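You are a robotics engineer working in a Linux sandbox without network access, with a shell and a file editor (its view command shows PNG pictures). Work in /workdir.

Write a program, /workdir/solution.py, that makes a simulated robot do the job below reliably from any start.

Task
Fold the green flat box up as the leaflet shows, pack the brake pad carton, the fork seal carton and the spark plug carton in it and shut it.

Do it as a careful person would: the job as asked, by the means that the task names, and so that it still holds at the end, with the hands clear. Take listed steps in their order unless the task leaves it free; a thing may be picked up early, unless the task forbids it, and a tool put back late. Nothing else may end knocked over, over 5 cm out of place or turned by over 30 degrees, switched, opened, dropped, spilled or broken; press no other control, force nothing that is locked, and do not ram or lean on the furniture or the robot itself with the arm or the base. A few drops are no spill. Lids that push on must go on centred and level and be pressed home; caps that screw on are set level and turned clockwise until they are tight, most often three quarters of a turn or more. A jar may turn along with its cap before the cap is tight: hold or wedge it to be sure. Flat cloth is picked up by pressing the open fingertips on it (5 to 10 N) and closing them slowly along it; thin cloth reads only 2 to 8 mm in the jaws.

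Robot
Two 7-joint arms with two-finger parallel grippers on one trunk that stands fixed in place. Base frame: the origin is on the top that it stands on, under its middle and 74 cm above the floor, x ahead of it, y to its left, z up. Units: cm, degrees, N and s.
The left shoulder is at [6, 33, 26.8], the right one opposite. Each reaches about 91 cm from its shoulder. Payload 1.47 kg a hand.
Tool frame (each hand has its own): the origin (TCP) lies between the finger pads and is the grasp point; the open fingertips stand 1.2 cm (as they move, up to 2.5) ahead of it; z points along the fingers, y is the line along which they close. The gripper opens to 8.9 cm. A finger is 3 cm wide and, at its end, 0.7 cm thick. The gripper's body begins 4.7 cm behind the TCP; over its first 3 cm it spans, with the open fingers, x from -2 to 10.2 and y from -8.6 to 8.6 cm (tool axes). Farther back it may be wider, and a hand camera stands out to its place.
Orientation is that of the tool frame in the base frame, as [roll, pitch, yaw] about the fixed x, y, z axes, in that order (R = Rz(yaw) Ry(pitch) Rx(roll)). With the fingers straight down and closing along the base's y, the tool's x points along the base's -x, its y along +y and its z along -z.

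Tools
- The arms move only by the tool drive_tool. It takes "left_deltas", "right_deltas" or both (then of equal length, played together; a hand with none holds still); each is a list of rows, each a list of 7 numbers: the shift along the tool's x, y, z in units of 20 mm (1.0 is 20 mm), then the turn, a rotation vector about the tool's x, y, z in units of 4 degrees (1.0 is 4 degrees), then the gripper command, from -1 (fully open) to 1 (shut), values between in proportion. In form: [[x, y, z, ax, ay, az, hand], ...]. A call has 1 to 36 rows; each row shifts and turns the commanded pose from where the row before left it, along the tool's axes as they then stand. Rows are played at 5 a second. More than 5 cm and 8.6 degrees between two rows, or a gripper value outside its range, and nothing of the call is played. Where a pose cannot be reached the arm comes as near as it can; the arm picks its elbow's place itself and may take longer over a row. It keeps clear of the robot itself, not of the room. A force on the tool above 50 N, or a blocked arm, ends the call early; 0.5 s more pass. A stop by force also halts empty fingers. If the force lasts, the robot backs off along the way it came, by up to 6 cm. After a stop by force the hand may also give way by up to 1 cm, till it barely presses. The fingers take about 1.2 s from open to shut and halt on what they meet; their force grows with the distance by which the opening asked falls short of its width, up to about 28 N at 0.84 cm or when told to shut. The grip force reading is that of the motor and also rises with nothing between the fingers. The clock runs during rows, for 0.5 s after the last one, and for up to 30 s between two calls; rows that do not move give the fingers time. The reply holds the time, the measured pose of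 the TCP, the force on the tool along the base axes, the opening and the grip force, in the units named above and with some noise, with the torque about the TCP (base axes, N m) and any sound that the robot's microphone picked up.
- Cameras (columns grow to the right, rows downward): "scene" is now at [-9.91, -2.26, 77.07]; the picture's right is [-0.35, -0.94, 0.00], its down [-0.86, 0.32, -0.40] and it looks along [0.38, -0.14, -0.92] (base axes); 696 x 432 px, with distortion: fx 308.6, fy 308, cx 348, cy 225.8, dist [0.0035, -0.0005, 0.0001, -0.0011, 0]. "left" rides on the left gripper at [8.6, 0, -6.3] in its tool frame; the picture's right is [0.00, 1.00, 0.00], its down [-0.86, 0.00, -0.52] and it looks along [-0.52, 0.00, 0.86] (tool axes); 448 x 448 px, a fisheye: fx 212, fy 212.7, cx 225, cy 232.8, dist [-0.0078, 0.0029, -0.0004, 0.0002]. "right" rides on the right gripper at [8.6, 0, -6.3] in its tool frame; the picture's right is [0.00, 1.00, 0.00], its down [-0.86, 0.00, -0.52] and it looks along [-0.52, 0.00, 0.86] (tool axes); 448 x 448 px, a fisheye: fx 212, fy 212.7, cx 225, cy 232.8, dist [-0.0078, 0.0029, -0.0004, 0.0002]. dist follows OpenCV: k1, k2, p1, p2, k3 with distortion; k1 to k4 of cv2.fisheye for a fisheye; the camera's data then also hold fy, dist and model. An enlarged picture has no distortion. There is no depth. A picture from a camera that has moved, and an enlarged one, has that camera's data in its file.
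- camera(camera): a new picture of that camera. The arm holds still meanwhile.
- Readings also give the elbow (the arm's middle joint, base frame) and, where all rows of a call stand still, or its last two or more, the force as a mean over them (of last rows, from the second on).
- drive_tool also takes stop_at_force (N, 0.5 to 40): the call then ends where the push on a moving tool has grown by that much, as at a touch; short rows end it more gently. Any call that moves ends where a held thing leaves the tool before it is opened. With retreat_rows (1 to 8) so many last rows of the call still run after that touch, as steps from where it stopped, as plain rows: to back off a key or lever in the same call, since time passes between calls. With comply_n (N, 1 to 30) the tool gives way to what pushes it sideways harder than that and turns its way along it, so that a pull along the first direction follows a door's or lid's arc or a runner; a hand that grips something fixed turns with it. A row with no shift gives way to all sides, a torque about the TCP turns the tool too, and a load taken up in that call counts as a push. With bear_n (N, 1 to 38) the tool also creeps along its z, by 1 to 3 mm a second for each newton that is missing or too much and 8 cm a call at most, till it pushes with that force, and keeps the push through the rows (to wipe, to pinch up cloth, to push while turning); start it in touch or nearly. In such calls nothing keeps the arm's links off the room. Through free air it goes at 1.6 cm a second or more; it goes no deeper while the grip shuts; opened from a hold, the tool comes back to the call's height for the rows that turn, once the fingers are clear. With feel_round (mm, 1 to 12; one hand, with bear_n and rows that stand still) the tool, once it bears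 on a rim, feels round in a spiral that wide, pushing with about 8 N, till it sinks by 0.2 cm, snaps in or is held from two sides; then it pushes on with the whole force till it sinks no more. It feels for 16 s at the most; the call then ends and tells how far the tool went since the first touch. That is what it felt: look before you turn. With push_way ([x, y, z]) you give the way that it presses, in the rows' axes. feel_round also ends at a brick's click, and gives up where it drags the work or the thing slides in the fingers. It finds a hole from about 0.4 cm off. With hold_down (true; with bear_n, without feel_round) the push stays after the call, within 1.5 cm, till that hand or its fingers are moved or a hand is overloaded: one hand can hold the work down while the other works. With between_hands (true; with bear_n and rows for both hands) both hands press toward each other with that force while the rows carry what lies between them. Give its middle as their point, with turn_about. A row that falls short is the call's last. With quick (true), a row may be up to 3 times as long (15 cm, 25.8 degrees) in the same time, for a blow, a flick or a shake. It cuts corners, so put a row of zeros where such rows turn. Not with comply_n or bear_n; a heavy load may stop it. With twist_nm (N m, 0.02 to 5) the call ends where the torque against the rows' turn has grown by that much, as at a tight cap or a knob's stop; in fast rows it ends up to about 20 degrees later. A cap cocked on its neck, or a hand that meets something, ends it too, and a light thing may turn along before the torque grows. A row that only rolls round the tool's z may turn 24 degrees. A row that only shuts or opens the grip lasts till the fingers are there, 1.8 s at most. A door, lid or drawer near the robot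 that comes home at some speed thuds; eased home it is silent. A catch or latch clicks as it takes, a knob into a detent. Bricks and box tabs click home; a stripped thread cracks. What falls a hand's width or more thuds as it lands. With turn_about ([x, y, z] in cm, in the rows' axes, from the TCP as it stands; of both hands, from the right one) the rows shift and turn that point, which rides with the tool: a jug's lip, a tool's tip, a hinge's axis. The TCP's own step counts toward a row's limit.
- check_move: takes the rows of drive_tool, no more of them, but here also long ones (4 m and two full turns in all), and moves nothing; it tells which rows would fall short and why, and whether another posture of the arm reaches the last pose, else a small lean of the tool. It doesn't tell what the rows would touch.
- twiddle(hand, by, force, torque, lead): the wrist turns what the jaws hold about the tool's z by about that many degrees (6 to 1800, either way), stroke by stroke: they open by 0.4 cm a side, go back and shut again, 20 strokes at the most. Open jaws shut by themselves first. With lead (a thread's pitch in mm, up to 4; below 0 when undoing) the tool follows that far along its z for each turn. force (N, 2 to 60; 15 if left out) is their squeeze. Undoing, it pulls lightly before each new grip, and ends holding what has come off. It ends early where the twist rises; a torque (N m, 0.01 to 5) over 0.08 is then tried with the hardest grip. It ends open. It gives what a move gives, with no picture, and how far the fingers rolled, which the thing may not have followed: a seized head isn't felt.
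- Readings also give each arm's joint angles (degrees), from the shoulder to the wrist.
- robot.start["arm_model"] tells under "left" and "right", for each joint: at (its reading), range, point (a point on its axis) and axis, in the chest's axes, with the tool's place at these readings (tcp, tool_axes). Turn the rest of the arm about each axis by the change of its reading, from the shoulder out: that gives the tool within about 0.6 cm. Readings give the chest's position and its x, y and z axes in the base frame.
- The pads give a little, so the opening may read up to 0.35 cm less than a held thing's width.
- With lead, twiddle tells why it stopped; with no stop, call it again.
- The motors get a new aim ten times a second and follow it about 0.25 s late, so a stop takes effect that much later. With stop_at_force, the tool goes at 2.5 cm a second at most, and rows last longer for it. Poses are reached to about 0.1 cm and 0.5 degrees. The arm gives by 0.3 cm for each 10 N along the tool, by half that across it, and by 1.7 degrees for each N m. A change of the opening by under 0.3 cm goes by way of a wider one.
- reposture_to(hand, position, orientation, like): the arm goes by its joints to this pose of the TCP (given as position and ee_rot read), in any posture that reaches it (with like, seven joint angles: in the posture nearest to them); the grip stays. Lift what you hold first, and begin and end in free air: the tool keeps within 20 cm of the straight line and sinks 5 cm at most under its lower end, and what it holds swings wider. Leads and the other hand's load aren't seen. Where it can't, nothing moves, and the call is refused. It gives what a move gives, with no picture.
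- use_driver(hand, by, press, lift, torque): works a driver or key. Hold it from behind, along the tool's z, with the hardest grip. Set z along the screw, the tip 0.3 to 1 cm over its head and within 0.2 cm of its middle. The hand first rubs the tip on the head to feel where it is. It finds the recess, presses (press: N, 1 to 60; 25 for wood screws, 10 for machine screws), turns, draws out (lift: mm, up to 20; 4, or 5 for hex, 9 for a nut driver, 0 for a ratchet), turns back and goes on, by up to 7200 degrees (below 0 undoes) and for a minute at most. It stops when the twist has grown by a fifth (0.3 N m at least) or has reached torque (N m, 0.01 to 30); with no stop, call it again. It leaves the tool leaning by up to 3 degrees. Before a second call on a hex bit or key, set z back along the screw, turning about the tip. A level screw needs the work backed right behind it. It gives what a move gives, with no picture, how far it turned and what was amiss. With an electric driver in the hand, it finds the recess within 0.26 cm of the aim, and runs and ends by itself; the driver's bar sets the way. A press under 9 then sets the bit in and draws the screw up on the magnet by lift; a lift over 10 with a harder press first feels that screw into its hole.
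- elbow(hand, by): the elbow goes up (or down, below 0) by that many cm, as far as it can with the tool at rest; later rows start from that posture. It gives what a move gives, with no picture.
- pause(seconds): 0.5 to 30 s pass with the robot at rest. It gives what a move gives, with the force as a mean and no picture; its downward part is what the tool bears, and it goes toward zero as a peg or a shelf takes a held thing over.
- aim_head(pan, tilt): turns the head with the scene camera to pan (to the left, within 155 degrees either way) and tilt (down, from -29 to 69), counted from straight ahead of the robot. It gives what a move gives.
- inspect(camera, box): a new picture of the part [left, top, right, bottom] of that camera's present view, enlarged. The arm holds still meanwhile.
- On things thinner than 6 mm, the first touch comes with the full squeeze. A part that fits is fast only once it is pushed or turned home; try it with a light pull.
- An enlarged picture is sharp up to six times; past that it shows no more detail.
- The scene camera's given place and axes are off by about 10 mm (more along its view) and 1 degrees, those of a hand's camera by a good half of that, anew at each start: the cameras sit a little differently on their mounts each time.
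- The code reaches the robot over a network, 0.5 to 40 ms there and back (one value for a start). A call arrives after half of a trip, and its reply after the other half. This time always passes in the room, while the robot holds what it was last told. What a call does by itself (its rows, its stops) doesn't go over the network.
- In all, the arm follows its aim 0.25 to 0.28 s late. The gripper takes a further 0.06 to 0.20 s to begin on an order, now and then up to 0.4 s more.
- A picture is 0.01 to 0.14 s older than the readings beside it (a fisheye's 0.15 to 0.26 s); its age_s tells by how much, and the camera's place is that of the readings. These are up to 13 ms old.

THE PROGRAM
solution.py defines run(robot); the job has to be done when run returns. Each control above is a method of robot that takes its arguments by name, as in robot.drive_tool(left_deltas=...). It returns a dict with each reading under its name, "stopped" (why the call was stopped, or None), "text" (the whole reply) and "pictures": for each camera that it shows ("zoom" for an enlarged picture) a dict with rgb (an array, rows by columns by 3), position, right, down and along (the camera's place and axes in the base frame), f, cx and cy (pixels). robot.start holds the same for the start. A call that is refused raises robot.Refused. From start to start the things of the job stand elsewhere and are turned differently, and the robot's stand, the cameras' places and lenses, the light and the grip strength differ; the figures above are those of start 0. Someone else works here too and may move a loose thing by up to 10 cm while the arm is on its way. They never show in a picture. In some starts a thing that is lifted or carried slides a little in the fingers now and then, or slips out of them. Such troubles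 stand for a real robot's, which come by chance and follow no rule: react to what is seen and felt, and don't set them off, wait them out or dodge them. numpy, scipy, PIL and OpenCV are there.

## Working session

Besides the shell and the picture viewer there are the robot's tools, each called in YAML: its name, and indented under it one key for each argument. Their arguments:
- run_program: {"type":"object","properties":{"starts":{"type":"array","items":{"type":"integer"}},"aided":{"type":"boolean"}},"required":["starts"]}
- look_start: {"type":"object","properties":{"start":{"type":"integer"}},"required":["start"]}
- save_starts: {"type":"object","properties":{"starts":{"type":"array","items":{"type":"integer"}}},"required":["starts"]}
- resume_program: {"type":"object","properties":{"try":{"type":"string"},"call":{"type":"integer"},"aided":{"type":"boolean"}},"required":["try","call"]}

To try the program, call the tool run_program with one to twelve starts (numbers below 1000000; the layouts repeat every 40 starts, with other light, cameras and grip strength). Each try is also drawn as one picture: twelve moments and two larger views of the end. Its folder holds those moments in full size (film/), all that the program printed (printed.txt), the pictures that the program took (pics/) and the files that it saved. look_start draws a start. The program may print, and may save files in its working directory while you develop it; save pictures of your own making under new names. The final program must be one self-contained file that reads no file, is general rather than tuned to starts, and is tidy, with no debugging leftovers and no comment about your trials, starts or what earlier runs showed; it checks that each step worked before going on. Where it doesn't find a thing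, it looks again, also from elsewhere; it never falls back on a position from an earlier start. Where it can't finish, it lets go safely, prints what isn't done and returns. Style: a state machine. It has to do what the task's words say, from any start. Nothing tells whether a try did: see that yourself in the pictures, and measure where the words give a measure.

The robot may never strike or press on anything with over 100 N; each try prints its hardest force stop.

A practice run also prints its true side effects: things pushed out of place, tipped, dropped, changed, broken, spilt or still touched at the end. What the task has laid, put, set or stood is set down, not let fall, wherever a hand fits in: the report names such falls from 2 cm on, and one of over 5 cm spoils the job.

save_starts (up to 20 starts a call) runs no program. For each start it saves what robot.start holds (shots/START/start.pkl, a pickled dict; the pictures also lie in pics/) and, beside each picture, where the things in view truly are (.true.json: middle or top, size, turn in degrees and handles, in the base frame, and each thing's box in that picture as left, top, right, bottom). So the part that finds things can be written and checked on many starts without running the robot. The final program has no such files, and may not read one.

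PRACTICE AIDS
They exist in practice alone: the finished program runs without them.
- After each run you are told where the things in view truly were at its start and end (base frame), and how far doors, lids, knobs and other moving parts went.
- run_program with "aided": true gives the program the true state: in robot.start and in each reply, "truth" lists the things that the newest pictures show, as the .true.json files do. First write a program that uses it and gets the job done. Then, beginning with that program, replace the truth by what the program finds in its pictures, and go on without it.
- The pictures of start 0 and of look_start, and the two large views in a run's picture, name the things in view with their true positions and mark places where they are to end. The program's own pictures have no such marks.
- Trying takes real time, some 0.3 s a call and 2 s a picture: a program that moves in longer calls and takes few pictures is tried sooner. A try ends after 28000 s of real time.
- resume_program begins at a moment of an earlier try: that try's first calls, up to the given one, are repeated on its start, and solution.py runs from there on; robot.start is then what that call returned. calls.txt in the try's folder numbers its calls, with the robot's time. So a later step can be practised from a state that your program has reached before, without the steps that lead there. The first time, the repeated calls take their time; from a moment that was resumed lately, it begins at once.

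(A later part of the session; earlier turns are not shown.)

```bash
cd /workdir; ls; wc -l src/*.py dev/*.py; cat src/a_head.py src/b_arm.py
```

```text
__pycache__
dev
old
pics
runs
shots
solution.py
src
start0
view
    89 src/a_head.py
   135 src/b_arm.py
   212 src/c_body.py
   456 src/e_steps.py
   174 src/f_plan.py
   308 src/g_job.py
    41 dev/b1.py
    35 dev/b2.py
    16 dev/b3.py
    24 dev/cam.py
    83 dev/devjob.py
    18 dev/e1.py
    33 dev/e2.py
    31 dev/e3.py
    44 dev/e4.py
    24 dev/e5.py
    14 dev/e6.py
    93 dev/fake.py
    32 dev/kin.py
    94 dev/lib0.py
    15 dev/mkr.py
    14 dev/mont.py
    18 dev/p1.py
    11 dev/p2.py
     7 dev/p3.py
    17 dev/p4.py
     1 dev/plan31.py
     1 dev/plan8.py
    36 dev/probe.py
    13 dev/r1.py
     7 dev/rooms.py
    10 dev/stands.py
    13 dev/t1.py
    17 dev/tplan.py
     9 dev/truth.py
  2145 total
"""Fold a flat mailer box, pack three cartons in it and shut it, with two arms.

Units are cm, degrees and N. The box frame has its origin under the middle of the box's floor,
Y towards the lid and X to the right of that.
"""
import itertools
import re
from dataclasses import dataclass

import cv2
import numpy as np
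from scipy import ndimage, optimize, sparse
from scipy.sparse.csgraph import dijkstra
from scipy.spatial.transform import Rotation

HANDS = ('left', 'right')
OTHER = {'left': 'right', 'right': 'left'}
UP = np.array([0., 0., 1.])


class Trouble(Exception):
    """A step did not work."""


# ---------------------------------------------------------------- geometry

def vec(*values):
    return np.array(values, float)


def norm(v):
    return np.linalg.norm(v, axis=-1)


def sin(degrees):
    return np.sin(np.radians(degrees))


def cos(degrees):
    return np.cos(np.radians(degrees))


def wrap(degrees):
    return (degrees + 180) % 360 - 180


def heading(degrees):
    """The level unit vector with that azimuth."""
    return np.stack([cos(degrees), sin(degrees), np.zeros_like(degrees, float)], -1)


def azimuth(v):
    return np.degrees(np.arctan2(v[..., 1], v[..., 0]))


def turn(axis, degrees):
    """Rotation matrices about one unit axis."""
    x, y, z = axis
    k = np.array([[0, -z, y], [z, 0, -x], [-y, x, 0]])
    degrees = np.asarray(degrees, float)[..., None, None]
    return np.eye(3) + sin(degrees) * k + (1 - cos(degrees)) * (k @ k)


def apply(rotation, v):
    return (rotation @ np.asarray(v, float)[..., None])[..., 0]


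def to_base(place, points):
    """Points of the frame that stands at place (x, y, yaw), in the base frame."""
    place = np.asarray(place, float)
    return apply(turn(UP, place[..., 2]), points) + place * [1, 1, 0]


def from_base(place, points):
    place = np.asarray(place, float)
    return apply(turn(UP, -place[..., 2]), points - place * [1, 1, 0])


def attitude(towards, lean=0., camera=0.):
    """Fingers down, the hand's body leaning towards an azimuth, its camera so far round from that."""
    return turn(UP, towards) @ turn([0, 1, 0], lean) @ turn(UP, camera) @ np.diag([1., -1., -1.])


def box_distance(points, low, high):
    """Signed distance of points from an axis-parallel box."""
    beyond = np.maximum(np.asarray(low) - points, points - np.asarray(high))
    return norm(np.maximum(beyond, 0)) + np.minimum(beyond.max(-1), 0)


# ---------------------------------------------------------------- arms and what stands in their way

OPEN = 8.9
TIP = 0.65      # thickness of a fingertip
HAND_BALLS = np.array([  # x, y, z in the tool frame, radius, and share in the opening; the first four are the fingers
    [0, 0, 0.9, 1.6, 0.5], [0, 0, 0.9, 1.6, -0.5], [0, 0, -1.8, 1.9, 0.5], [0, 0, -1.8, 1.9, -0.5],
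    [0, 2, -4, 1.9, 0.45], [0, -2, -4, 1.9, -0.45], [0, 3.2, -7.5, 2.8, 0.2], [0, -3.2, -7.5, 2.8, -0.2],
    [7.8, 0, -7.8, 3.2, 0], [3.5, 0, -9, 3.5, 0], [0, 0, -13, 5, 0], [0, 0, -19, 5, 0], [0, 0, -24.7, 5.5, 0]])
ARM_RADII = np.r_[HAND_BALLS[:, 3], 7, 6, 6, 6.5, 9.5, 7, 7, 10]


def finger_length(width):
    """How far the fingertips stand ahead of the TCP."""
    return np.sqrt(30.25 - (width / 2 - 0.9) ** 2) - 2.98


class Arm:
    """Kinematics of one arm, for many postures at once."""

    def __init__(self, start, hand):
        model = start['arm_model'][hand]
        axes, chest = np.array(start['chest axes']).T, np.array(start['chest position'])
        self.zero = np.array(model['at'])
        self.low, self.high = np.array(model['range']).T
        self.points = np.array(model['point']) @ axes.T + chest
        self.axes = np.array(model['axis']) @ axes.T
        self.axes /= norm(self.axes)[:, None]
        self.tcp = axes @ model['tcp'] + chest
        self.tool = Rotation.from_matrix(axes @ np.array(model['tool_axes']).T).as_matrix()
        self.foot = self.points[0] * [1, 1, 0]
        self.sense = np.sign(self.axes[0, 2])

    def frames(self, q):
        """The tool's position and axes, and a point and the axis of each joint."""
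        q = np.asarray(q, float)
        rotation, shift, points, axes = np.broadcast_to(np.eye(3), q.shape[:-1] + (3, 3)), 0., [], []
        for i in range(7):
            points.append(rotation @ self.points[i] + shift)
            axes.append(rotation @ self.axes[i])
            rotation = rotation @ turn(self.axes[i], q[..., i] - self.zero[i])
            shift = points[-1] - rotation @ self.points[i]
        return rotation @ self.tcp + shift, rotation @ self.tool, np.stack(points, -2), np.stack(axes, -2)

    def guess(self, position, rotation, swivel=0.):
        """An elbow-up posture that roughly suits a pose."""
        reach = position - 20 * rotation[..., 2] - self.foot
        q = np.zeros(reach.shape[:-1] + (7,)) + [0, 20, swivel, 105, 0, 55, 0]
        q[..., 0] = self.sense * azimuth(reach) - swivel
        _, tool, _, axes = self.frames(q)
        q[..., 6] = np.degrees(np.arctan2((np.cross(tool[..., 0], rotation[..., 0]) * axes[..., 6, :]).sum(-1),
                                          (tool[..., 0] * rotation[..., 0]).sum(-1)))
        return q

    def solve(self, position, rotation, q, rounds=10):
        """The posture next to q that reaches a pose, and by how much it misses."""
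        for i in range(rounds + 1):
            at, tool, points, axes = self.frames(q)
            error = np.concatenate([position - at, 12.5 * np.cross(tool, rotation, axis=-2).sum(-1)], -1)
            if i == rounds or norm(error).max() < 0.01:
                return q, norm(error)
            error *= np.minimum(1, 15 / (norm(error) + 1e-9))[..., None]
            slope = np.concatenate([np.cross(axes, at[..., None, :] - points), 25 * axes], -1)
            push = np.linalg.solve(slope.swapaxes(-1, -2) @ slope + 3 * np.eye(6), error[..., None])
            q = q + np.degrees(slope @ push)[..., 0]

    def follow(self, poses, swivel=0., q=None):
        """Postures along a run of poses (first axis), and the least slack that they leave."""
        fresh = q is None
        q = self.guess(*poses[0][:2], swivel) if fresh else q
        postures, slack = [], np.inf
        for position, rotation, *_ in poses:
            q, miss = self.solve(position, rotation, q, 6 if postures else 10)
            if not postures and fresh:
                q = np.concatenate([q[..., :6], wrap(q[..., 6:])], -1)
            limits = np.minimum(q - self.low, self.high - q).min(-1) - 4
            stretched = np.minimum(q[..., 3] - 42, q[..., 5] - 6)      # elbow and wrist stay bent
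            slack = np.minimum(slack, np.where(miss < 0.3, np.minimum(limits, stretched) / 3, -10 - miss))
            postures.append(q)
        return np.array(postures), slack

    def balls(self, q, width=0.):
        """Middles of the balls (ARM_RADII) that enclose the hand and the arm."""
        at, tool, points, _ = self.frames(q)
        shoulder, upper, elbow, wrist = (points[..., i, :] for i in (1, 2, 3, 5))
        links = [wrist + share * (elbow - wrist) for share in (0, 0.25, 0.5, 0.75, 1)]
        links += [upper + share * (shoulder - upper) for share in (0.33, 0.67, 1)]
        spread = np.multiply.outer(width, np.outer(HAND_BALLS[:, 4], [0, 1, 0]))
        hand = at[..., None, :] + (HAND_BALLS[:, :3] + spread) @ tool.swapaxes(-1, -2)
        return np.concatenate([hand, np.stack(links, -2)], -2)


def distances(points, others):
    """The distance of each point from each of the others."""
    squares = (points ** 2).sum(-1)[..., None] + (others ** 2).sum(-1)[..., None, :] - 2 * points @ others.swapaxes(-1, -2)
    return np.sqrt(np.maximum(squares, 0))


def gap_between(balls, others):
    return (distances(balls, others) - ARM_RADII[:, None] - ARM_RADII).min((-1, -2))


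@dataclass
class Room:
    """The table and the leaflet, in a frame whose Y runs towards the wall."""
    yaw: float
    low: np.ndarray         # the table's corners
    high: np.ndarray
    leaflet: np.ndarray     # its place in the base frame
    feet: list              # where the arms stand

    def inside(self, points):
        """How far within the table's edge the points lie."""
        return -box_distance(from_base([0, 0, self.yaw], points)[..., :2], self.low, self.high)

    def distance(self, points):
        """Distance from the wall, the leaflet, the mast and the arms' feet."""
        z = points[..., 2]
        wall = self.high[1] - from_base([0, 0, self.yaw], points)[..., 1]
        x, y, _ = np.abs(np.moveaxis(from_base(self.leaflet, points), -1, 0))
        slope = np.maximum((y - 9.5) * 0.941 + z * 0.337, z - 26.5)
        leaflet = box_distance(np.stack([x, slope], -1), [-99, -99], [21, 0])
        mast = np.minimum(norm(points[..., :2]) - 4.5,
                          box_distance(np.stack([norm(points[..., :2] - [1, 0]), z], -1), [-99, -99], [6.5, 20]))
        feet = [box_distance(np.stack([norm((points - foot)[..., :2]), z], -1), [-99, -99], [6.5, 20])
                for foot in self.feet]
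        return np.min([wall, leaflet, mast] + feet, 0)

    def clearance(self, balls, level=0.):
        """The room that an arm leaves; all but the fingers keep above the level."""
        free = (self.distance(balls[..., :-2, :]) - ARM_RADII[:-2]).min(-1)
        own = norm(balls[..., :14, :] - balls[..., -1:, :]) - ARM_RADII[:14] - ARM_RADII[-1]
        above = balls[..., 4:, 2] - ARM_RADII[4:] - level + 3
        return np.min([free, own.min(-1) + 2, above.min(-1)], 0)
```

```bash
cd /workdir; cat src/c_body.py
```

```text
# ---------------------------------------------------------------- moving the robot

CLEAR = 9.      # fingertips travel this high, above the walls of the box


class Body:
    """The robot, with the poses that its hands were last told and the room that it moves in."""

    def __init__(self, robot):
        self.robot, self.reading, self.room, self.clicks = robot, dict(robot.start), None, 0
        self.level = 5.5        # how high the box stands
        self.arms = {hand: Arm(robot.start, hand) for hand in HANDS}
        self.aim = {hand: self.pose(hand) for hand in HANDS}
        self.width = {hand: self.opening(hand) if self.opening(hand) > 0.7 else 0. for hand in HANDS}

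    def call(self, tool, **arguments):
        reply = getattr(self.robot, tool)(**arguments)
        self.reading.update(reply)
        self.clicks += str(reply.get('heard')).count('click')
        return reply

    def pose(self, hand):
        return (np.array(self.reading[hand + '_position'], float),
                Rotation.from_euler('xyz', self.reading[hand + '_ee_rot'], degrees=True).as_matrix())

    def force(self, hand):
        return np.array(self.reading[hand + '_force'], float)

    def opening(self, hand):
        return self.reading[hand + '_gripper_width']

    def joints(self, hand):
        return np.array(self.reading[hand + '_joint angles'], float)

    def course(self, hand, poses, step):
        """Poses (position, rotation, opening) cut into rows' lengths; None leaves a part as it is."""
        course = [(*self.aim[hand], self.width[hand])]
        for pose in poses:
            position, rotation, width = course[-1]
            goal, facing, opening = (old if new is None else new for old, new in zip(course[-1], pose))
            twist = Rotation.from_matrix(rotation.T @ facing).as_rotvec(degrees=True)
            count = int(np.ceil(max(norm(goal - position) / step, norm(twist) / 6, abs(opening - width) / 1.5, 0.5)))
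            jumps = max(1, int(abs(opening - width) / 0.32))    # the gripper cannot make smaller changes directly
            course += [(position + share * (goal - position),
                        rotation @ Rotation.from_rotvec(share * twist, degrees=True).as_matrix(),
                        width + np.ceil(share * jumps) / jumps * (opening - width)) for share in np.arange(1, count + 1) / count]
        return course[1:]

    def rows(self, hand, course):
        """The rows of drive_tool for a course."""
        rows = []
        for goal, facing, width in course:
            position, rotation = self.aim[hand]
            twist = Rotation.from_matrix(rotation.T @ facing).as_rotvec(degrees=True)
            rows.append(np.r_[(goal - position) @ rotation / 2, twist / 4, np.clip(1 - 2 * width / OPEN, -1, 1)].tolist())
            self.aim[hand], self.width[hand] = (goal, facing), width
        return rows

    def move(self, hand, poses, step=3., carrying=False, **options):
        """Drive a hand through poses.

        Card that slides off a finger counts as a lost load with the robot, so unless the hand is
        carrying something, both hands take up their course again after such a stop."""
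        course, other = self.course(hand, poses, step), OTHER[hand]
        while course:
            reply = self.call('drive_tool', **{hand + '_deltas': self.rows(hand, course[:36])}, **options)
            if not reply['stopped']:
                course = course[36:]
                continue
            held = self.aim[other]
            self.aim = {each: self.pose(each) for each in HANDS}
            row = re.search(r'row (\d+).*held thing left', reply['stopped'])
            if carrying or options or not row:
                raise Trouble(reply['stopped'])
            self.move(other, [(*held, None)])
            course = self.course(hand, course[min(int(row[1]), len(course) - 1):], 4)

    def shift(self, hand, by, step=3., **options):
        self.move(hand, [(self.aim[hand][0] + by, None, None)], step, **options)

    def lag(self, hand):
        """What has to be added to a position for the hand to get there."""
        return self.aim[hand][0] - self.pose(hand)[0]

    def press(self, hand, pushes, limit=2.):
        """Advance in small steps until the hand pushes along each way with its force; tells if it does."""
        ways, forces = (np.array(part, float) for part in zip(*pushes))
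        start, stiffness = self.aim[hand][0], np.full(len(ways), 30.)
        now = -ways @ self.force(hand)
        for _ in range(10):
            if (np.abs(forces - now) < np.maximum(1.8, 0.15 * forces)).all():
                return True
            steps = np.clip((forces - now) / stiffness, -0.6, np.where(now > 3, 0.6, 0.3))
            if (ways @ (self.aim[hand][0] - start) > limit).any():
                return False
            self.shift(hand, steps @ ways, 0.35)
            before, now = now, -ways @ self.force(hand)
            learnt = (before > 3) & (np.abs(steps) > 0.1)
            stiffness[learnt] = np.clip((now - before)[learnt] / steps[learnt], 15, 120)
        return False

    def rise(self, hand, more=0., **options):
        """Lift a hand straight up until its fingertips are clear of the box, or higher by so much."""
        short = self.level + more + 6 - self.aim[hand][0][2]
        if short > 0.5:
            self.shift(hand, short * UP, **options)

    def balls(self, hand, postures):
        return self.arms[hand].balls(postures, self.width[hand])

    def refuges(self, hand):
        """Postures that are drawn back towards the arm's foot and clear of the room."""
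        postures = np.array([[way, back, 0, elbow, 0, wrist, self.joints(hand)[6]] for way in range(-135, 136, 15)
                             for back, elbow, wrist in ((-35, 125, 90), (-50, 155, 75), (-25, 95, 110))])
        return postures[self.room.clearance(self.balls(hand, postures)) > 3]

    def aside(self, hand, others):
        """The refuges of an arm, first those that are near it and clear of these postures of the other arm."""
        refuges = self.refuges(hand)
        gap = gap_between(self.balls(hand, refuges)[:, None], self.balls(OTHER[hand], others)).min(1)
        return refuges[np.argsort(np.abs(refuges - self.joints(hand)).max(1) / 30 - np.minimum(gap, 12))]

    def free(self, hand, postures, other):
        """The room that an arm has in postures, with the other arm in its posture."""
        balls = self.balls(hand, postures)
        return np.min([self.room.clearance(balls, self.level), balls[:, :2, 2].min(1) - self.level - 1.5,
                       gap_between(balls, self.balls(OTHER[hand], other)) + 1], 0)

    def route(self, hand, start, goal, other):
        """Postures that lead to the goal past the room and the other arm, or None."""
        arm, ends = self.arms[hand], np.array([start, goal])
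        if gap_between(self.balls(hand, goal), self.balls(OTHER[hand], other)) < -2.5:
            return None
        position, rotation = arm.frames(ends)[:2]
        vias = [arm.solve(position + share * (arm.foot - position) * [1, 1, 0] + UP * np.maximum(0, height - position[:, 2:]),
                          rotation, ends)[0] for share in (0, 0.15, 0.35) for height in (self.level + 8, 28, 42)]
        vias += [np.c_[np.repeat(self.refuges(hand)[:, :6], 2, 0), np.tile(ends[:, 6], len(self.refuges(hand)))]]
        vias = np.clip(np.concatenate(vias), arm.low + 3, arm.high - 3)
        nodes = np.r_[ends, vias[self.free(hand, vias, other) > 1.5]]
        need = np.minimum(self.free(hand, nodes, other) - 0.7, 1.5)
        spans = np.abs((nodes[:, None] - nodes) * [1, 1.5, 1, 1, 0.5, 0.5, 0.4])
        lengths, checked = spans.max(-1) + 0.2 * spans.sum(-1) + 20, set()
        for _ in range(400):
            before, way = dijkstra(lengths, indices=0, return_predecessors=True)[1], [1]
            if before[1] < 0:
                break
            while way[0]:
                way.insert(0, before[way[0]])
            edges = set(zip(way, way[1:])) - checked
            if not edges:
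                return list(nodes[way[1:]])
            for a, b in edges:
                checked.add((a, b))
                if self.free(hand, np.linspace(nodes[a], nodes[b], int(lengths[a, b] / 4)), other).min() < min(need[a], need[b]):
                    lengths[a, b] = lengths[b, a] = 0
        return None

    def itineraries(self, goals):
        """Orders in which the arms might go to their goals: at once, or with one or both stepping aside first."""
        for order in itertools.permutations(goals.items()):
            yield order
        for both, rank, hand in itertools.product((False, True), (0, 2, 6), goals):
            other = OTHER[hand]
            way = np.linspace(self.joints(hand), goals[hand], 6)
            first = [(hand, self.aside(hand, self.joints(other)[None])[0])] * both
            yield (first + [(other, self.aside(other, way)[rank])]
                   + [(each, goals[each]) for each in (hand, other) if each in goals])

    def swing(self, hand, goal, halvings=2):
        """Go straight to a posture by the joints, in halves where the robot refuses the whole."""
        start = self.joints(hand)
        if np.abs(goal - start).max() < 1:
            return
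        position, rotation = self.arms[hand].frames(goal)[:2]
        try:
            reply = self.call('reposture_to', hand=hand, position=position.tolist(), like=goal.tolist(),
                              orientation=Rotation.from_matrix(rotation).as_euler('xyz', degrees=True).tolist())
        except self.robot.Refused as refusal:
            if not halvings:
                raise Trouble(f'the {hand} arm may not move: {refusal}')
            self.swing(hand, (start + goal) / 2, halvings - 1)
            self.swing(hand, goal, halvings - 1)
            return
        self.aim[hand] = position, rotation
        if reply['stopped']:
            self.aim = {each: self.pose(each) for each in HANDS}
            raise Trouble(f"the {hand} arm was stopped on its way: {reply['stopped']}")

    def travel(self, goals):
        """Bring one arm or both to postures."""
        for hand in HANDS:
            self.rise(hand)
        for stops in self.itineraries(goals):
            at, legs = {hand: self.joints(hand) for hand in HANDS}, []
            for hand, goal in stops:
                route = self.route(hand, at[hand], goal, at[OTHER[hand]])
                if route is None:
                    break
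                at[hand] = goal
                legs += [(hand, posture) for posture in route]
            else:
                for hand, posture in legs:
                    self.swing(hand, posture)
                return
        raise Trouble('the arms find no free way')

    def enter(self, hand, postures):
        """Bring an arm to the first of some postures, and the other one out of the way of them all."""
        other, goals = OTHER[hand], {hand: postures[0]}
        if gap_between(self.balls(hand, postures), self.balls(other, self.joints(other))).min() < 6:
            goals[other] = self.aside(other, postures)[0]
        self.travel(goals)
```

```bash
cd /workdir; cat src/e_steps.py
```

```text
# ---------------------------------------------------------------- the steps of the leaflet

CARD = 0.3
STIFFNESS = 14.     # of an arm across its tool, in N/cm
NOTCH = 0.7     # a step on the back of each finger lies this far behind its tip
SIDE_X, WALL_Y, EAR_Y, LID_Y, WING_X, FLAP_Y, WALL = 9.65, 8.16, 7.81, 12.94, 9.2, 28.24, 4.8


def along(corners, spacing=3.):
    """Points along a line through corners."""
    corners = np.array(corners, float)
    return np.concatenate([np.linspace(a, b, int(norm(b - a) / spacing) + 1, endpoint=False)
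                           for a, b in zip(corners, corners[1:])] + [corners[-1:]])


def mirrored(half, z):
    """Points round an outline, of which the right half is given."""
    return along([(x, y, z) for x, y in half + [(-x, y) for x, y in half[::-1]] + half[:1]])


LID_OUTLINE = [(13.2, 18.3), (13.2, 26.2), (8.5, 28.2), (7.5, 32.2)]
FLAT = mirrored([(9.3, -18.4), (14.4, -13), (14.4, 13)] + LID_OUTLINE, 1)
SIDES_UP = mirrored([(9.3, -18.4), (11, -13.7), (11, 13)] + LID_OUTLINE, 1)
FRONT_UP = mirrored([(10, -8.5), (10, 13)] + LID_OUTLINE, 1)
WINGS_UP = mirrored([(10, -8.5), (10, 28.5)], 1)
RIM = mirrored([(SIDE_X, -7.5), (SIDE_X, EAR_Y)], WALL)


def fingers_at(tip, rotation, width=0.):
    """The pose that puts the middle between the fingertips at a point."""
    return tip - rotation[..., 2] * finger_length(width), rotation, width


class Step:
    """One hand presses the card on the table at `hold`, leaning towards `away`; the other works."""
    name, hold, away, weight, brace, grounded = '', None, 0., 15., 0., ()
    variants = (90, -90)

    def keys(self, variant):
        """The poses, in the box frame, that the working hand has to reach; the first is clear of the box."""
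        raise NotImplementedError

    def pairs(self, variant):
        """Further poses of the working hand, each with the pose that the holding hand has then."""
        return []

    def holding(self, places, foot):
        """Attitudes for the holding hand: leaning away from the work, or towards its own arm."""
        away = places[:, 2] + self.away
        inward = wrap(azimuth(foot - to_base(places, self.hold)) - away)
        return [attitude(away + np.clip(inward, -swing, swing), lean, camera) for swing, lean, camera in
                ((45, 28, 180), (90, 45, 180), (0, 22, 90), (0, 22, -90), (75, 28, 90), (75, 28, -90))]

    def perform(self, job):
        raise NotImplementedError


class Fold(Step):
    """Fold a panel that lies flat: prise its edge off the table, then push it over its crease."""
    lean, bulk, grip, brace = 18., TIP, 11., 5.
    prising = 0, 8, 16, 25, 34, 43      # far enough for the crease to take a set

    def __init__(self, name, crease, out, length, angle, hold):
        self.name, self.crease, self.out, self.length, self.angle = name, vec(*crease, 0), out, length, angle
        self.hold, self.away = vec(*hold, CARD), out + 180
        self.grounded = [self.crease + heading(out) * (length + 1.5)]

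    def pose(self, variant, x, z, lean, width=0.):
        """Fingers with their innermost tip edge x out from the crease and z above the table."""
        out = heading(self.out)
        tip = self.crease + x * out + z * UP + (self.bulk + width / 2) * (out * cos(lean) - UP * sin(lean))
        return fingers_at(tip, attitude(self.out, lean, variant), width)

    def corner(self, job):
        """Where (x, z) the innermost tip edge of the working hand is."""
        tip = job.tip() - self.crease
        lean = np.degrees(np.arccos(-job.body.pose(job.stance.worker)[1][2, 2].clip(-1, 1)))
        return vec(tip @ heading(self.out) - self.bulk * cos(lean), tip[2] + self.bulk * sin(lean))

    @staticmethod
    def arc(angle, radius):
        """Where a point of the panel's outer face is (x, z) at a fold angle."""
        return vec(radius * cos(angle) + CARD / 2 * sin(angle), CARD / 2 * (1 - cos(angle)) + radius * sin(angle))

    def edge(self, angle):
        """Where the panel's edge is (x, z) while it is prised up."""
        return self.arc(angle, self.length)

    def notched(self, edge):
        """Where the tip is (x, z) when the panel's edge sits firmly in the notch on the finger's back."""
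        return np.maximum(edge * (1 - 0.4 / norm(edge)) - NOTCH * vec(sin(self.lean), cos(self.lean)), [-99, 0.45])

    def path(self):
        under = [self.notched(self.edge(angle)) for angle in (28, 40, 55)]
        return under + [self.arc(angle, self.length - 1) for angle in np.linspace(70, self.angle, 7)]

    def keys(self, variant):
        path = self.path()
        return [self.pose(variant, self.length + 1.2, CLEAR, 0), self.pose(variant, self.length + 1.2, 0, 0),
                self.pose(variant, self.length + 1.2, 0.5, self.lean),
                self.pose(variant, *max(path, key=lambda point: point[1]), self.lean),
                self.pose(variant, *path[-1], self.lean)]

    def bite(self, job):
        """Wedge a corner of the shut fingers against the panel's edge and lift it by friction; tells if it slipped."""
        body, hand = job.body, job.stance.worker
        inward = -heading(self.out + job.place[2])
        position, rotation, _ = self.pose(job.stance.variant, self.length + 1.2, 0, 0)
        rotation = turn(heading(self.out + 90), -2) @ turn(heading(self.out), -2) @ turn(UP, 3) @ rotation
        job.approach([(position + 0.6 * UP, rotation, 0.)])
        job.work([(position - 0.1 * UP, rotation, 0.)], 0.15)
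        body.press(hand, [(-UP, 3)])
        body.shift(hand, 1.2 * inward, 0.4)
        body.press(hand, [(-UP, 3), (inward, self.grip)], 1.8)
        job.log('edge')
        if -body.force(hand) @ inward < 5:      # the edge stands off the table already
            return False
        for last, angle in zip(self.prising, self.prising[1:]):
            x, z = self.edge(angle) - self.edge(last)
            more = np.clip((self.grip + body.force(hand) @ inward) / STIFFNESS, -0.2, 0.4)
            body.shift(hand, z * UP + (more + 0.1 - x) * inward, 0.3)
            if -body.force(hand) @ inward < 1.5:
                job.log(f'lost {angle}')
                return last < 25
        job.log('prised')
        return False

    def ease_off(self, job):
        """Let the panel sink back gently."""
        x, z = self.corner(job)
        job.work([self.pose(job.stance.variant, self.length + out, height, 0) for out, height in
                  ((0, max(0.4, z / 2.5)), (1.2, 0.6))] if x > self.length - 1 else
                 [self.pose(job.stance.variant, self.length + 1.2, max(z, 0.6), 0)], 0.4)

    def resisted(self, job, angle):
        """Whether the panel pushes back on the fingers, as it does when they hold it at that angle."""
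        job.body.call('pause', seconds=1)
        force = np.array(job.body.reading[job.stance.worker + '_mean force'])
        job.log(f'felt {angle} {force @ (heading(self.out + job.place[2]) * sin(angle) - UP * cos(angle)):.1f}')
        return force @ (heading(self.out + job.place[2]) * sin(angle) - UP * cos(angle)) > 1.5

    def prise(self, job):
        """Leave the panel's edge standing off the table; tells if that seemed to work."""
        slipped = self.bite(job)
        self.ease_off(job)
        return not slipped

    def sweep(self, job):
        """Get the fingers under the panel and take it along its path."""
        variant, path = job.stance.variant, self.path()
        job.approach([self.pose(variant, self.length + 1.2, 0.9, self.lean)])
        job.log('set')
        job.work([self.pose(variant, self.length + x, z, self.lean) for x, z in ((0.7, 0.3), (-0.4, 0.4))], 0.3)
        job.work([self.pose(variant, *point, self.lean) for point in path[:3]], 0.7)
        job.work([self.pose(variant, *point, self.lean) for point in path[3:]])

    def lift(self, job):
        variant = job.stance.variant
        job.work([self.pose(variant, self.length + 1.2, CLEAR, 0)], 3)
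        for _ in range(4):
            if not self.prise(job):
                continue
            self.sweep(job)
            if self.resisted(job, self.angle):
                return
            job.work([self.pose(variant, *self.path()[-1] + [0.5, 2], self.lean), self.pose(variant, 2, CLEAR + 2, self.lean),
                      self.pose(variant, self.length + 2, CLEAR + 2, 0)], 3)
        raise Trouble(f'the {self.name} did not come off the table')

    def perform(self, job):
        variant = job.stance.variant
        self.lift(job)
        x, z = np.clip(self.path()[-1] - self.corner(job), -0.5, 0.5)
        job.body.shift(job.stance.worker, x * heading(self.out + job.place[2]) + z * UP, 0.3)
        job.body.call('pause', seconds=5)
        job.log('held')
        back = [self.arc(angle, self.length - 0.5) for angle in np.linspace(self.angle - 15, self.angle / 2 - 3, 5)]
        job.work([self.pose(variant, *point, self.lean) for point in back + [vec(back[-1][0] + 1.4, CLEAR)]], 2)
        job.log('left')


class Ear(Step):
    """Sweep an ear of a raised side round its upright crease."""
    variants, angle, weight = (0, 90, 180, -90), 150, 10.

    def __init__(self, name, side, end):
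        self.name, self.mirror = name, vec(side, end, 0)
        self.hold, self.away = vec(-2 * side, -2 * end, CARD), azimuth(-self.mirror)

    def pose(self, variant, angle, z=1.5):
        """Shut fingers against the ear's outer face at a fold angle."""
        rotation = attitude(variant)
        outward, behind = vec(-sin(angle), cos(angle), 0) * self.mirror, vec(cos(angle), sin(angle), 0) * self.mirror
        bulk = np.abs(behind @ rotation[:, :2]) @ [1.5, 1.3] + CARD / 2
        return fingers_at(vec(SIDE_X + 0.3, EAR_Y, 0) * self.mirror + 3.3 * outward + bulk * behind + z * UP, rotation)

    def keys(self, variant):
        return [self.pose(variant, -52, CLEAR), self.pose(variant, -52), self.pose(variant, self.angle)]

    def perform(self, job):
        variant = job.stance.variant
        job.approach(self.keys(variant)[:2])
        job.work([self.pose(variant, angle) for angle in np.linspace(-30, self.angle, 12)], 1.8)
        job.body.call('pause', seconds=4)
        job.log('held')
        job.work([self.pose(variant, angle) for angle in np.linspace(self.angle - 20, 65, 4)]
                 + [self.pose(variant, 65, CLEAR)], 3)
        job.log('left')


class Front(Fold):
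    """Raise the front wall, roll its inner half over the ears and pinch the tabs into their slots."""
    grip, weight, prising, spatula = 10., 18., (0, 6, 14, 23, 33, 43, 48), True

    def __init__(self):
        super().__init__('front wall', (0, -WALL_Y), -90., 10.05, 160, (0, 3))

    def edge(self, angle):
        return self.arc(min(angle, 4 + angle / 10), WALL) + self.arc(angle, self.length - WALL)

    def path(self):
        if self.spatula:
            return [self.arc(angle, 7) for angle in (40, 55, 72, 88, 102)] + [vec(-2.7, 6.9), vec(-3.5, 6)]
        curling = [self.notched(self.edge(angle)) for angle in (20, 32, 44, 56)]
        raising = [self.notched(self.arc(angle, 8.9)) for angle in (45, 58)] + [self.arc(angle, 8) for angle in (72, 86, 100)]
        return curling + raising + [vec(-2.7, 7.8), vec(-3.5, 7), vec(-3.5, 6)]

    def prise(self, job):
        """A second bite is needed before a finger fits well under the edge."""
        if not Fold.prise(self, job):
            return False
        job.log('first')
        return Fold.prise(self, job)

    def scooping(self, variant):
        """The outer finger's pad lifts the inner wall, and with it the front wall."""
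        return ([self.astride(variant, x, z, 7, 34) for x, z in ((11.3, 0.65), (9, 0.65), (8.3, 0.9), (7.6, 1.9), (6.6, 2.9))]
                + [self.astride(variant, *self.arc(angle, 7.1), 4, 34) for angle in (36, 50, 64, 78, 90)])

    def sweep(self, job):
        if not self.spatula:
            return Fold.sweep(self, job)
        variant, scooping = job.stance.variant, self.scooping(job.stance.variant)
        job.approach([self.pose(variant, self.length + 2, 7, 0), self.astride(variant, 11.3, 5, 7, 34), self.astride(variant, 11.3, 1.2, 7, 34)])
        job.log('set')
        for pose in scooping:
            job.work([pose], 0.6)
            job.log('scoop')
        job.work([self.astride(variant, x, z, 4, 34) for x, z in ((3, 7), (6.5, 6.5), (9.5, 9), (12, 11))], 2)
        job.approach([self.pose(variant, x, z, self.lean) for x, z in ((10, 11), (9, 4.5))])
        job.log('again')
        job.work([self.pose(variant, *point, self.lean) for point in self.path()])

    def astride(self, variant, x, z, width, lean=38):
        """Open fingers with the tip of the outer pad at (x, z)."""
        return self.pose(variant, x - (width + TIP) * cos(lean), z + (width + TIP) * sin(lean), lean, width)

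    def rolling(self, variant):
        """The outer finger keeps the front wall upright while the inner one turns the inner wall down."""
        return [self.astride(variant, -0.05, z, width, lean) for z, width, lean in
                ((4.1, 3.7, 38), (3.4, 3.7, 28), (3.3, 3.35, 18), (3.2, 3., 8), (2.9, 2.55, 0), (2, 2.55, 0), (1.1, 2.55, 0))]

    def keys(self, variant):
        return super().keys(variant) + self.scooping(variant)[::9] + [
            self.pose(variant, -4.3, 3, 2), self.astride(variant, 0, 4.3, 8.5), self.rolling(variant)[-1]]

    def curl(self, job):
        """Give all three creases a set, so that the open fingers can span the wall."""
        variant = job.stance.variant
        self.lift(job)
        job.begun.add(self)
        for x, z, lean in ((-3.4, 5.2, 18), (-3.3, 4.4, 14), (-4.5, 3.7, 8), (-4.3, 3.0, 2), (-4.1, 2.4, 0)):
            job.work([self.pose(variant, x, z, lean)], 0.6)
            if job.body.force(job.stance.worker)[2] > 20:
                break
        job.log('shut')
        job.work([self.pose(variant, x, z, 14) for x, z in ((-3.8, 4.5), (-3, 7.5), (-1, 10), (1, 11.5))], 1.5)
        job.log('released')

    def roll(self, job):
        """Pinch the inner wall against the front wall and drag it down; tells if it got there."""
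        body, hand, variant = job.body, job.stance.worker, job.stance.variant
        job.approach([self.astride(variant, 8, 9.5, 8.5), self.astride(variant, 3.8, 2.2, 8.5)], 2)
        job.work([self.astride(variant, -0.05, 4.3, 8.5)], 1)
        job.log('up')
        for pose in self.rolling(variant):
            job.work([pose], 1.5)
            job.log('roll')
            if body.opening(hand) > pose[2] + 1.2:
                return False
        job.work([self.astride(variant, 0.1, 1.1, 1.3, 0)])
        for width in job.squeezes:
            job.work([self.pose(variant, -0.35 - TIP - width / 2, 1.1, 0, width)])
            body.call('pause', seconds=1)
            job.log('pinched')
            if body.opening(hand) < 1.1:
                break
        else:
            return False
        body.press(hand, [(-UP, job.drag)], 0.8)
        job.log('dragged')
        return True

    def perform(self, job):
        body, hand, variant = job.body, job.stance.worker, job.stance.variant
        if self not in job.begun:
            self.curl(job)
        for _ in range(4):
            clicks, rolled = body.clicks, self.roll(job)
            body.move(hand, [(None, None, min(OPEN, max(3., body.opening(hand) + 1.5)))])
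            body.rise(hand, 2)
            job.log(f'left {rolled} {body.clicks - clicks}')
            if not rolled:
                continue
            job.approach([self.pose(variant, -0.4 - TIP, z, 0) for z in (CLEAR + 1, 5.8)])
            job.work([self.pose(variant, -0.4 - TIP, 5.1, 0)], 0.2)
            firm = body.press(hand, [(-UP, 10)], 0.8) and body.press(hand, [(-UP, 24)])
            job.log(f'top {firm} {body.clicks - clicks}')
            body.rise(hand, 2)
            if firm and body.clicks > clicks:
                return
        raise Trouble('the tabs of the front wall did not click')


class Pack(Step):
    """Lay the cartons on the box's floor."""
    name = 'cartons'

    def keys(self, variant):
        return [fingers_at(vec(x, 0, z), attitude(variant), 7) for x, z in ((0, CLEAR + 3), (-5, 1), (5, 1))]


class Lid(Fold):
    """Crease the back wall by a wing, push it up with the lid, and bring the lid down while the other hand tucks its flap in."""
    variants = (1, -1)      # the wing that is used
    lean, bulk, brace = 15., 1.5, 0.

    def __init__(self):
        super().__init__('lid', (0, WALL_Y), 90., FLAP_Y - WALL_Y + CARD / 2, 110, (1.7, -3))
        self.hold[2] += 2.2

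    def pose(self, variant, x, z, lean, width=0.):
        return super().pose(0, x, z, lean, width)

    def holding(self, places, foot):
        return [attitude(places[:, 2] - 90, 20)]

    @staticmethod
    def by_wing(side, wall, lid, width, short=0.):
        """Fingers astride a wing, with the back wall and the lid at fold angles, drawn back by so much."""
        tip, rotation = vec(side * WING_X, 20.5, 1.5), attitude(90, 20)
        for y, angle in ((LID_Y, lid), (WALL_Y, wall)):
            hinge, fold = vec(0, y, CARD / 2), turn([1, 0, 0], angle)
            tip, rotation = hinge + fold @ (tip - hinge), fold @ rotation
        return fingers_at(tip - short * rotation[:, 2], rotation, width)

    @staticmethod
    def in_front(y, z, lean=0.):
        """The holding hand before the box, with the edge of its tips that is next to the lid at (y, z)."""
        return fingers_at(vec(0, y - 1.5 * cos(lean), z - 1.5 * sin(lean)), attitude(-90, lean))

    def over(self, angle, radius):
        """Fingers on the lid, once the back wall stands; the lid is shut at 180 degrees."""
        x, z = vec(0, WALL) + self.arc(angle, radius)
        heel = 3 * max(0, sin(self.lean) - cos(self.lean) * sin(angle))     # on a level lid, the tips' other edge touches first
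        return self.pose(0, x, z + heel, self.lean)

    def path(self):
        below = 2.8 * vec(sin(self.lean), cos(self.lean))
        return [self.edge(angle) - below for angle in np.linspace(12, 72, 7)] + [self.arc(84, 17.6)]

    def keys(self, variant):
        return [self.by_wing(variant, 0, 0, 3, CLEAR), self.by_wing(variant, 0, 0, 0), self.by_wing(variant, 60, -18, 0),
                self.pose(variant, self.length + 2.5, 1.5, self.lean)]

    def pairs(self, variant):
        return [(self.over(110, 12), self.in_front(-7.1, 5.5, 20)), (self.over(172, 8), self.in_front(-7, 5.3, 8)),
                (self.over(180, 11), self.in_front(-11, 6.4, 8))]

    def crease_wall(self, job):
        """Lift the lid by a wing until the back wall's crease has a set."""
        side = job.stance.variant
        job.approach([self.by_wing(side, 0, 0, 3.2, short) for short in (CLEAR, 3.5)])
        job.work([self.by_wing(side, 0, 0, width) for width in (3.2, 0)], 1.5)
        job.watch('pinched')
        job.work([self.by_wing(side, wall, lid, 0) for wall, lid in ((15, 0), (30, -3), (45, -10), (60, -18))])
        job.body.call('pause', seconds=2)
        job.log('wall')
        job.work([self.by_wing(side, wall, lid, 0) for wall, lid in ((48, -8), (36, -2))])
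        job.work([self.by_wing(side, 36, -2, 3.2, short) for short in (0, CLEAR)], 2)
        job.log('let go')

    def stand_on_wall(self, job, poses):
        """Bring the holding hand down on the top of the front wall."""
        body, holder = job.body, OTHER[job.stance.worker]
        lag = body.lag(holder)
        body.move(holder, [(position + lag, *rest) for position, *rest in (placed(job.place, pose) for pose in poses)], 0.6)
        body.shift(holder, -0.6 * UP, 0.15)
        body.press(holder, [(-UP, 14)], 1.)
        job.log('on wall', holder)

    def step_back(self, job, poses):
        holder = OTHER[job.stance.worker]
        job.body.shift(holder, 0.8 * UP)
        job.body.move(holder, [placed(job.place, pose) for pose in poses])

    def perform(self, job):
        body, hand = job.body, job.stance.worker
        self.crease_wall(job)
        body.shift(OTHER[hand], 4 * UP)
        self.step_back(job, [self.in_front(-7.1, 7.5, 20)])
        self.stand_on_wall(job, [self.in_front(-7.1, 5.85, 20)])
        job.work([self.pose(0, self.length + 2.5, z, self.lean) for z in (19, 1.5)], 3)
        job.work([self.pose(0, *point, self.lean) for point in self.path()], 1.5)
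        job.log('raised')
        job.work([self.over(angle, radius) for angle, radius in ((96, 12.8), (110, 12), (122, 9.5), (135, 7))], 1.2)
        job.log('135')
        self.step_back(job, [self.in_front(-10.4, 6.6, 20), self.in_front(-10.4, 6.4)])
        job.work([self.over(angle, radius) for angle, radius in ((147, 5.2), (157, 4.2))], 0.6)
        job.watch('157')
        self.stand_on_wall(job, [self.in_front(-9, 6.3), self.in_front(-6.85, 5.65, 8)])
        job.watch('tucked')
        for angle, radius in ((159, 6), (162, 7), (165, 7.5), (168, 8), (171, 8), (173, 8)):
            job.work([self.over(angle, radius)], 0.5)
            job.log(f'{angle}')
            if body.force(hand)[2] > 16:
                break
        job.watch('entered')
        self.step_back(job, [self.in_front(-11, 6.4, 8)])
        job.log('alone')
        for radius in (9.5, 11):
            job.work([self.over(177, radius)], 0.5)
        body.press(hand, [(-UP, 12)], 1.2)
        job.log('pressed')
        body.call('pause', seconds=3)
        body.shift(hand, UP, 0.3)
        job.log('up 1')
        body.shift(hand, 3 * UP, 0.6)
        job.watch('up 4')
        job.let_go()
        body.call('pause', seconds=20)
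        job.watch('later')


STAGES = [  # the card's outline before each stage, and the stage's steps, whose order is free
    (FLAT, [Fold('left side', (-SIDE_X, 0), 180., WALL, 152, (2, 0)), Fold('right side', (SIDE_X, 0), 0., WALL, 152, (-2, 0))]),
    (SIDES_UP, [Ear('left front ear', -1, -1), Ear('right front ear', 1, -1),
                Ear('left back ear', -1, 1), Ear('right back ear', 1, 1)]),
    (SIDES_UP, [Front()]),
    (FRONT_UP, [Fold('left lid wing', (-WING_X, 22.2), 180., 4., 163, (2, 21)),
                Fold('right lid wing', (WING_X, 22.2), 0., 4., 163, (-2, 21)),
                Fold('lid flap', (0, FLAP_Y), 90., 3.96, 106, (0, 18))]),
    (WINGS_UP, [Pack()]),
    (WINGS_UP, [Lid()])]
```

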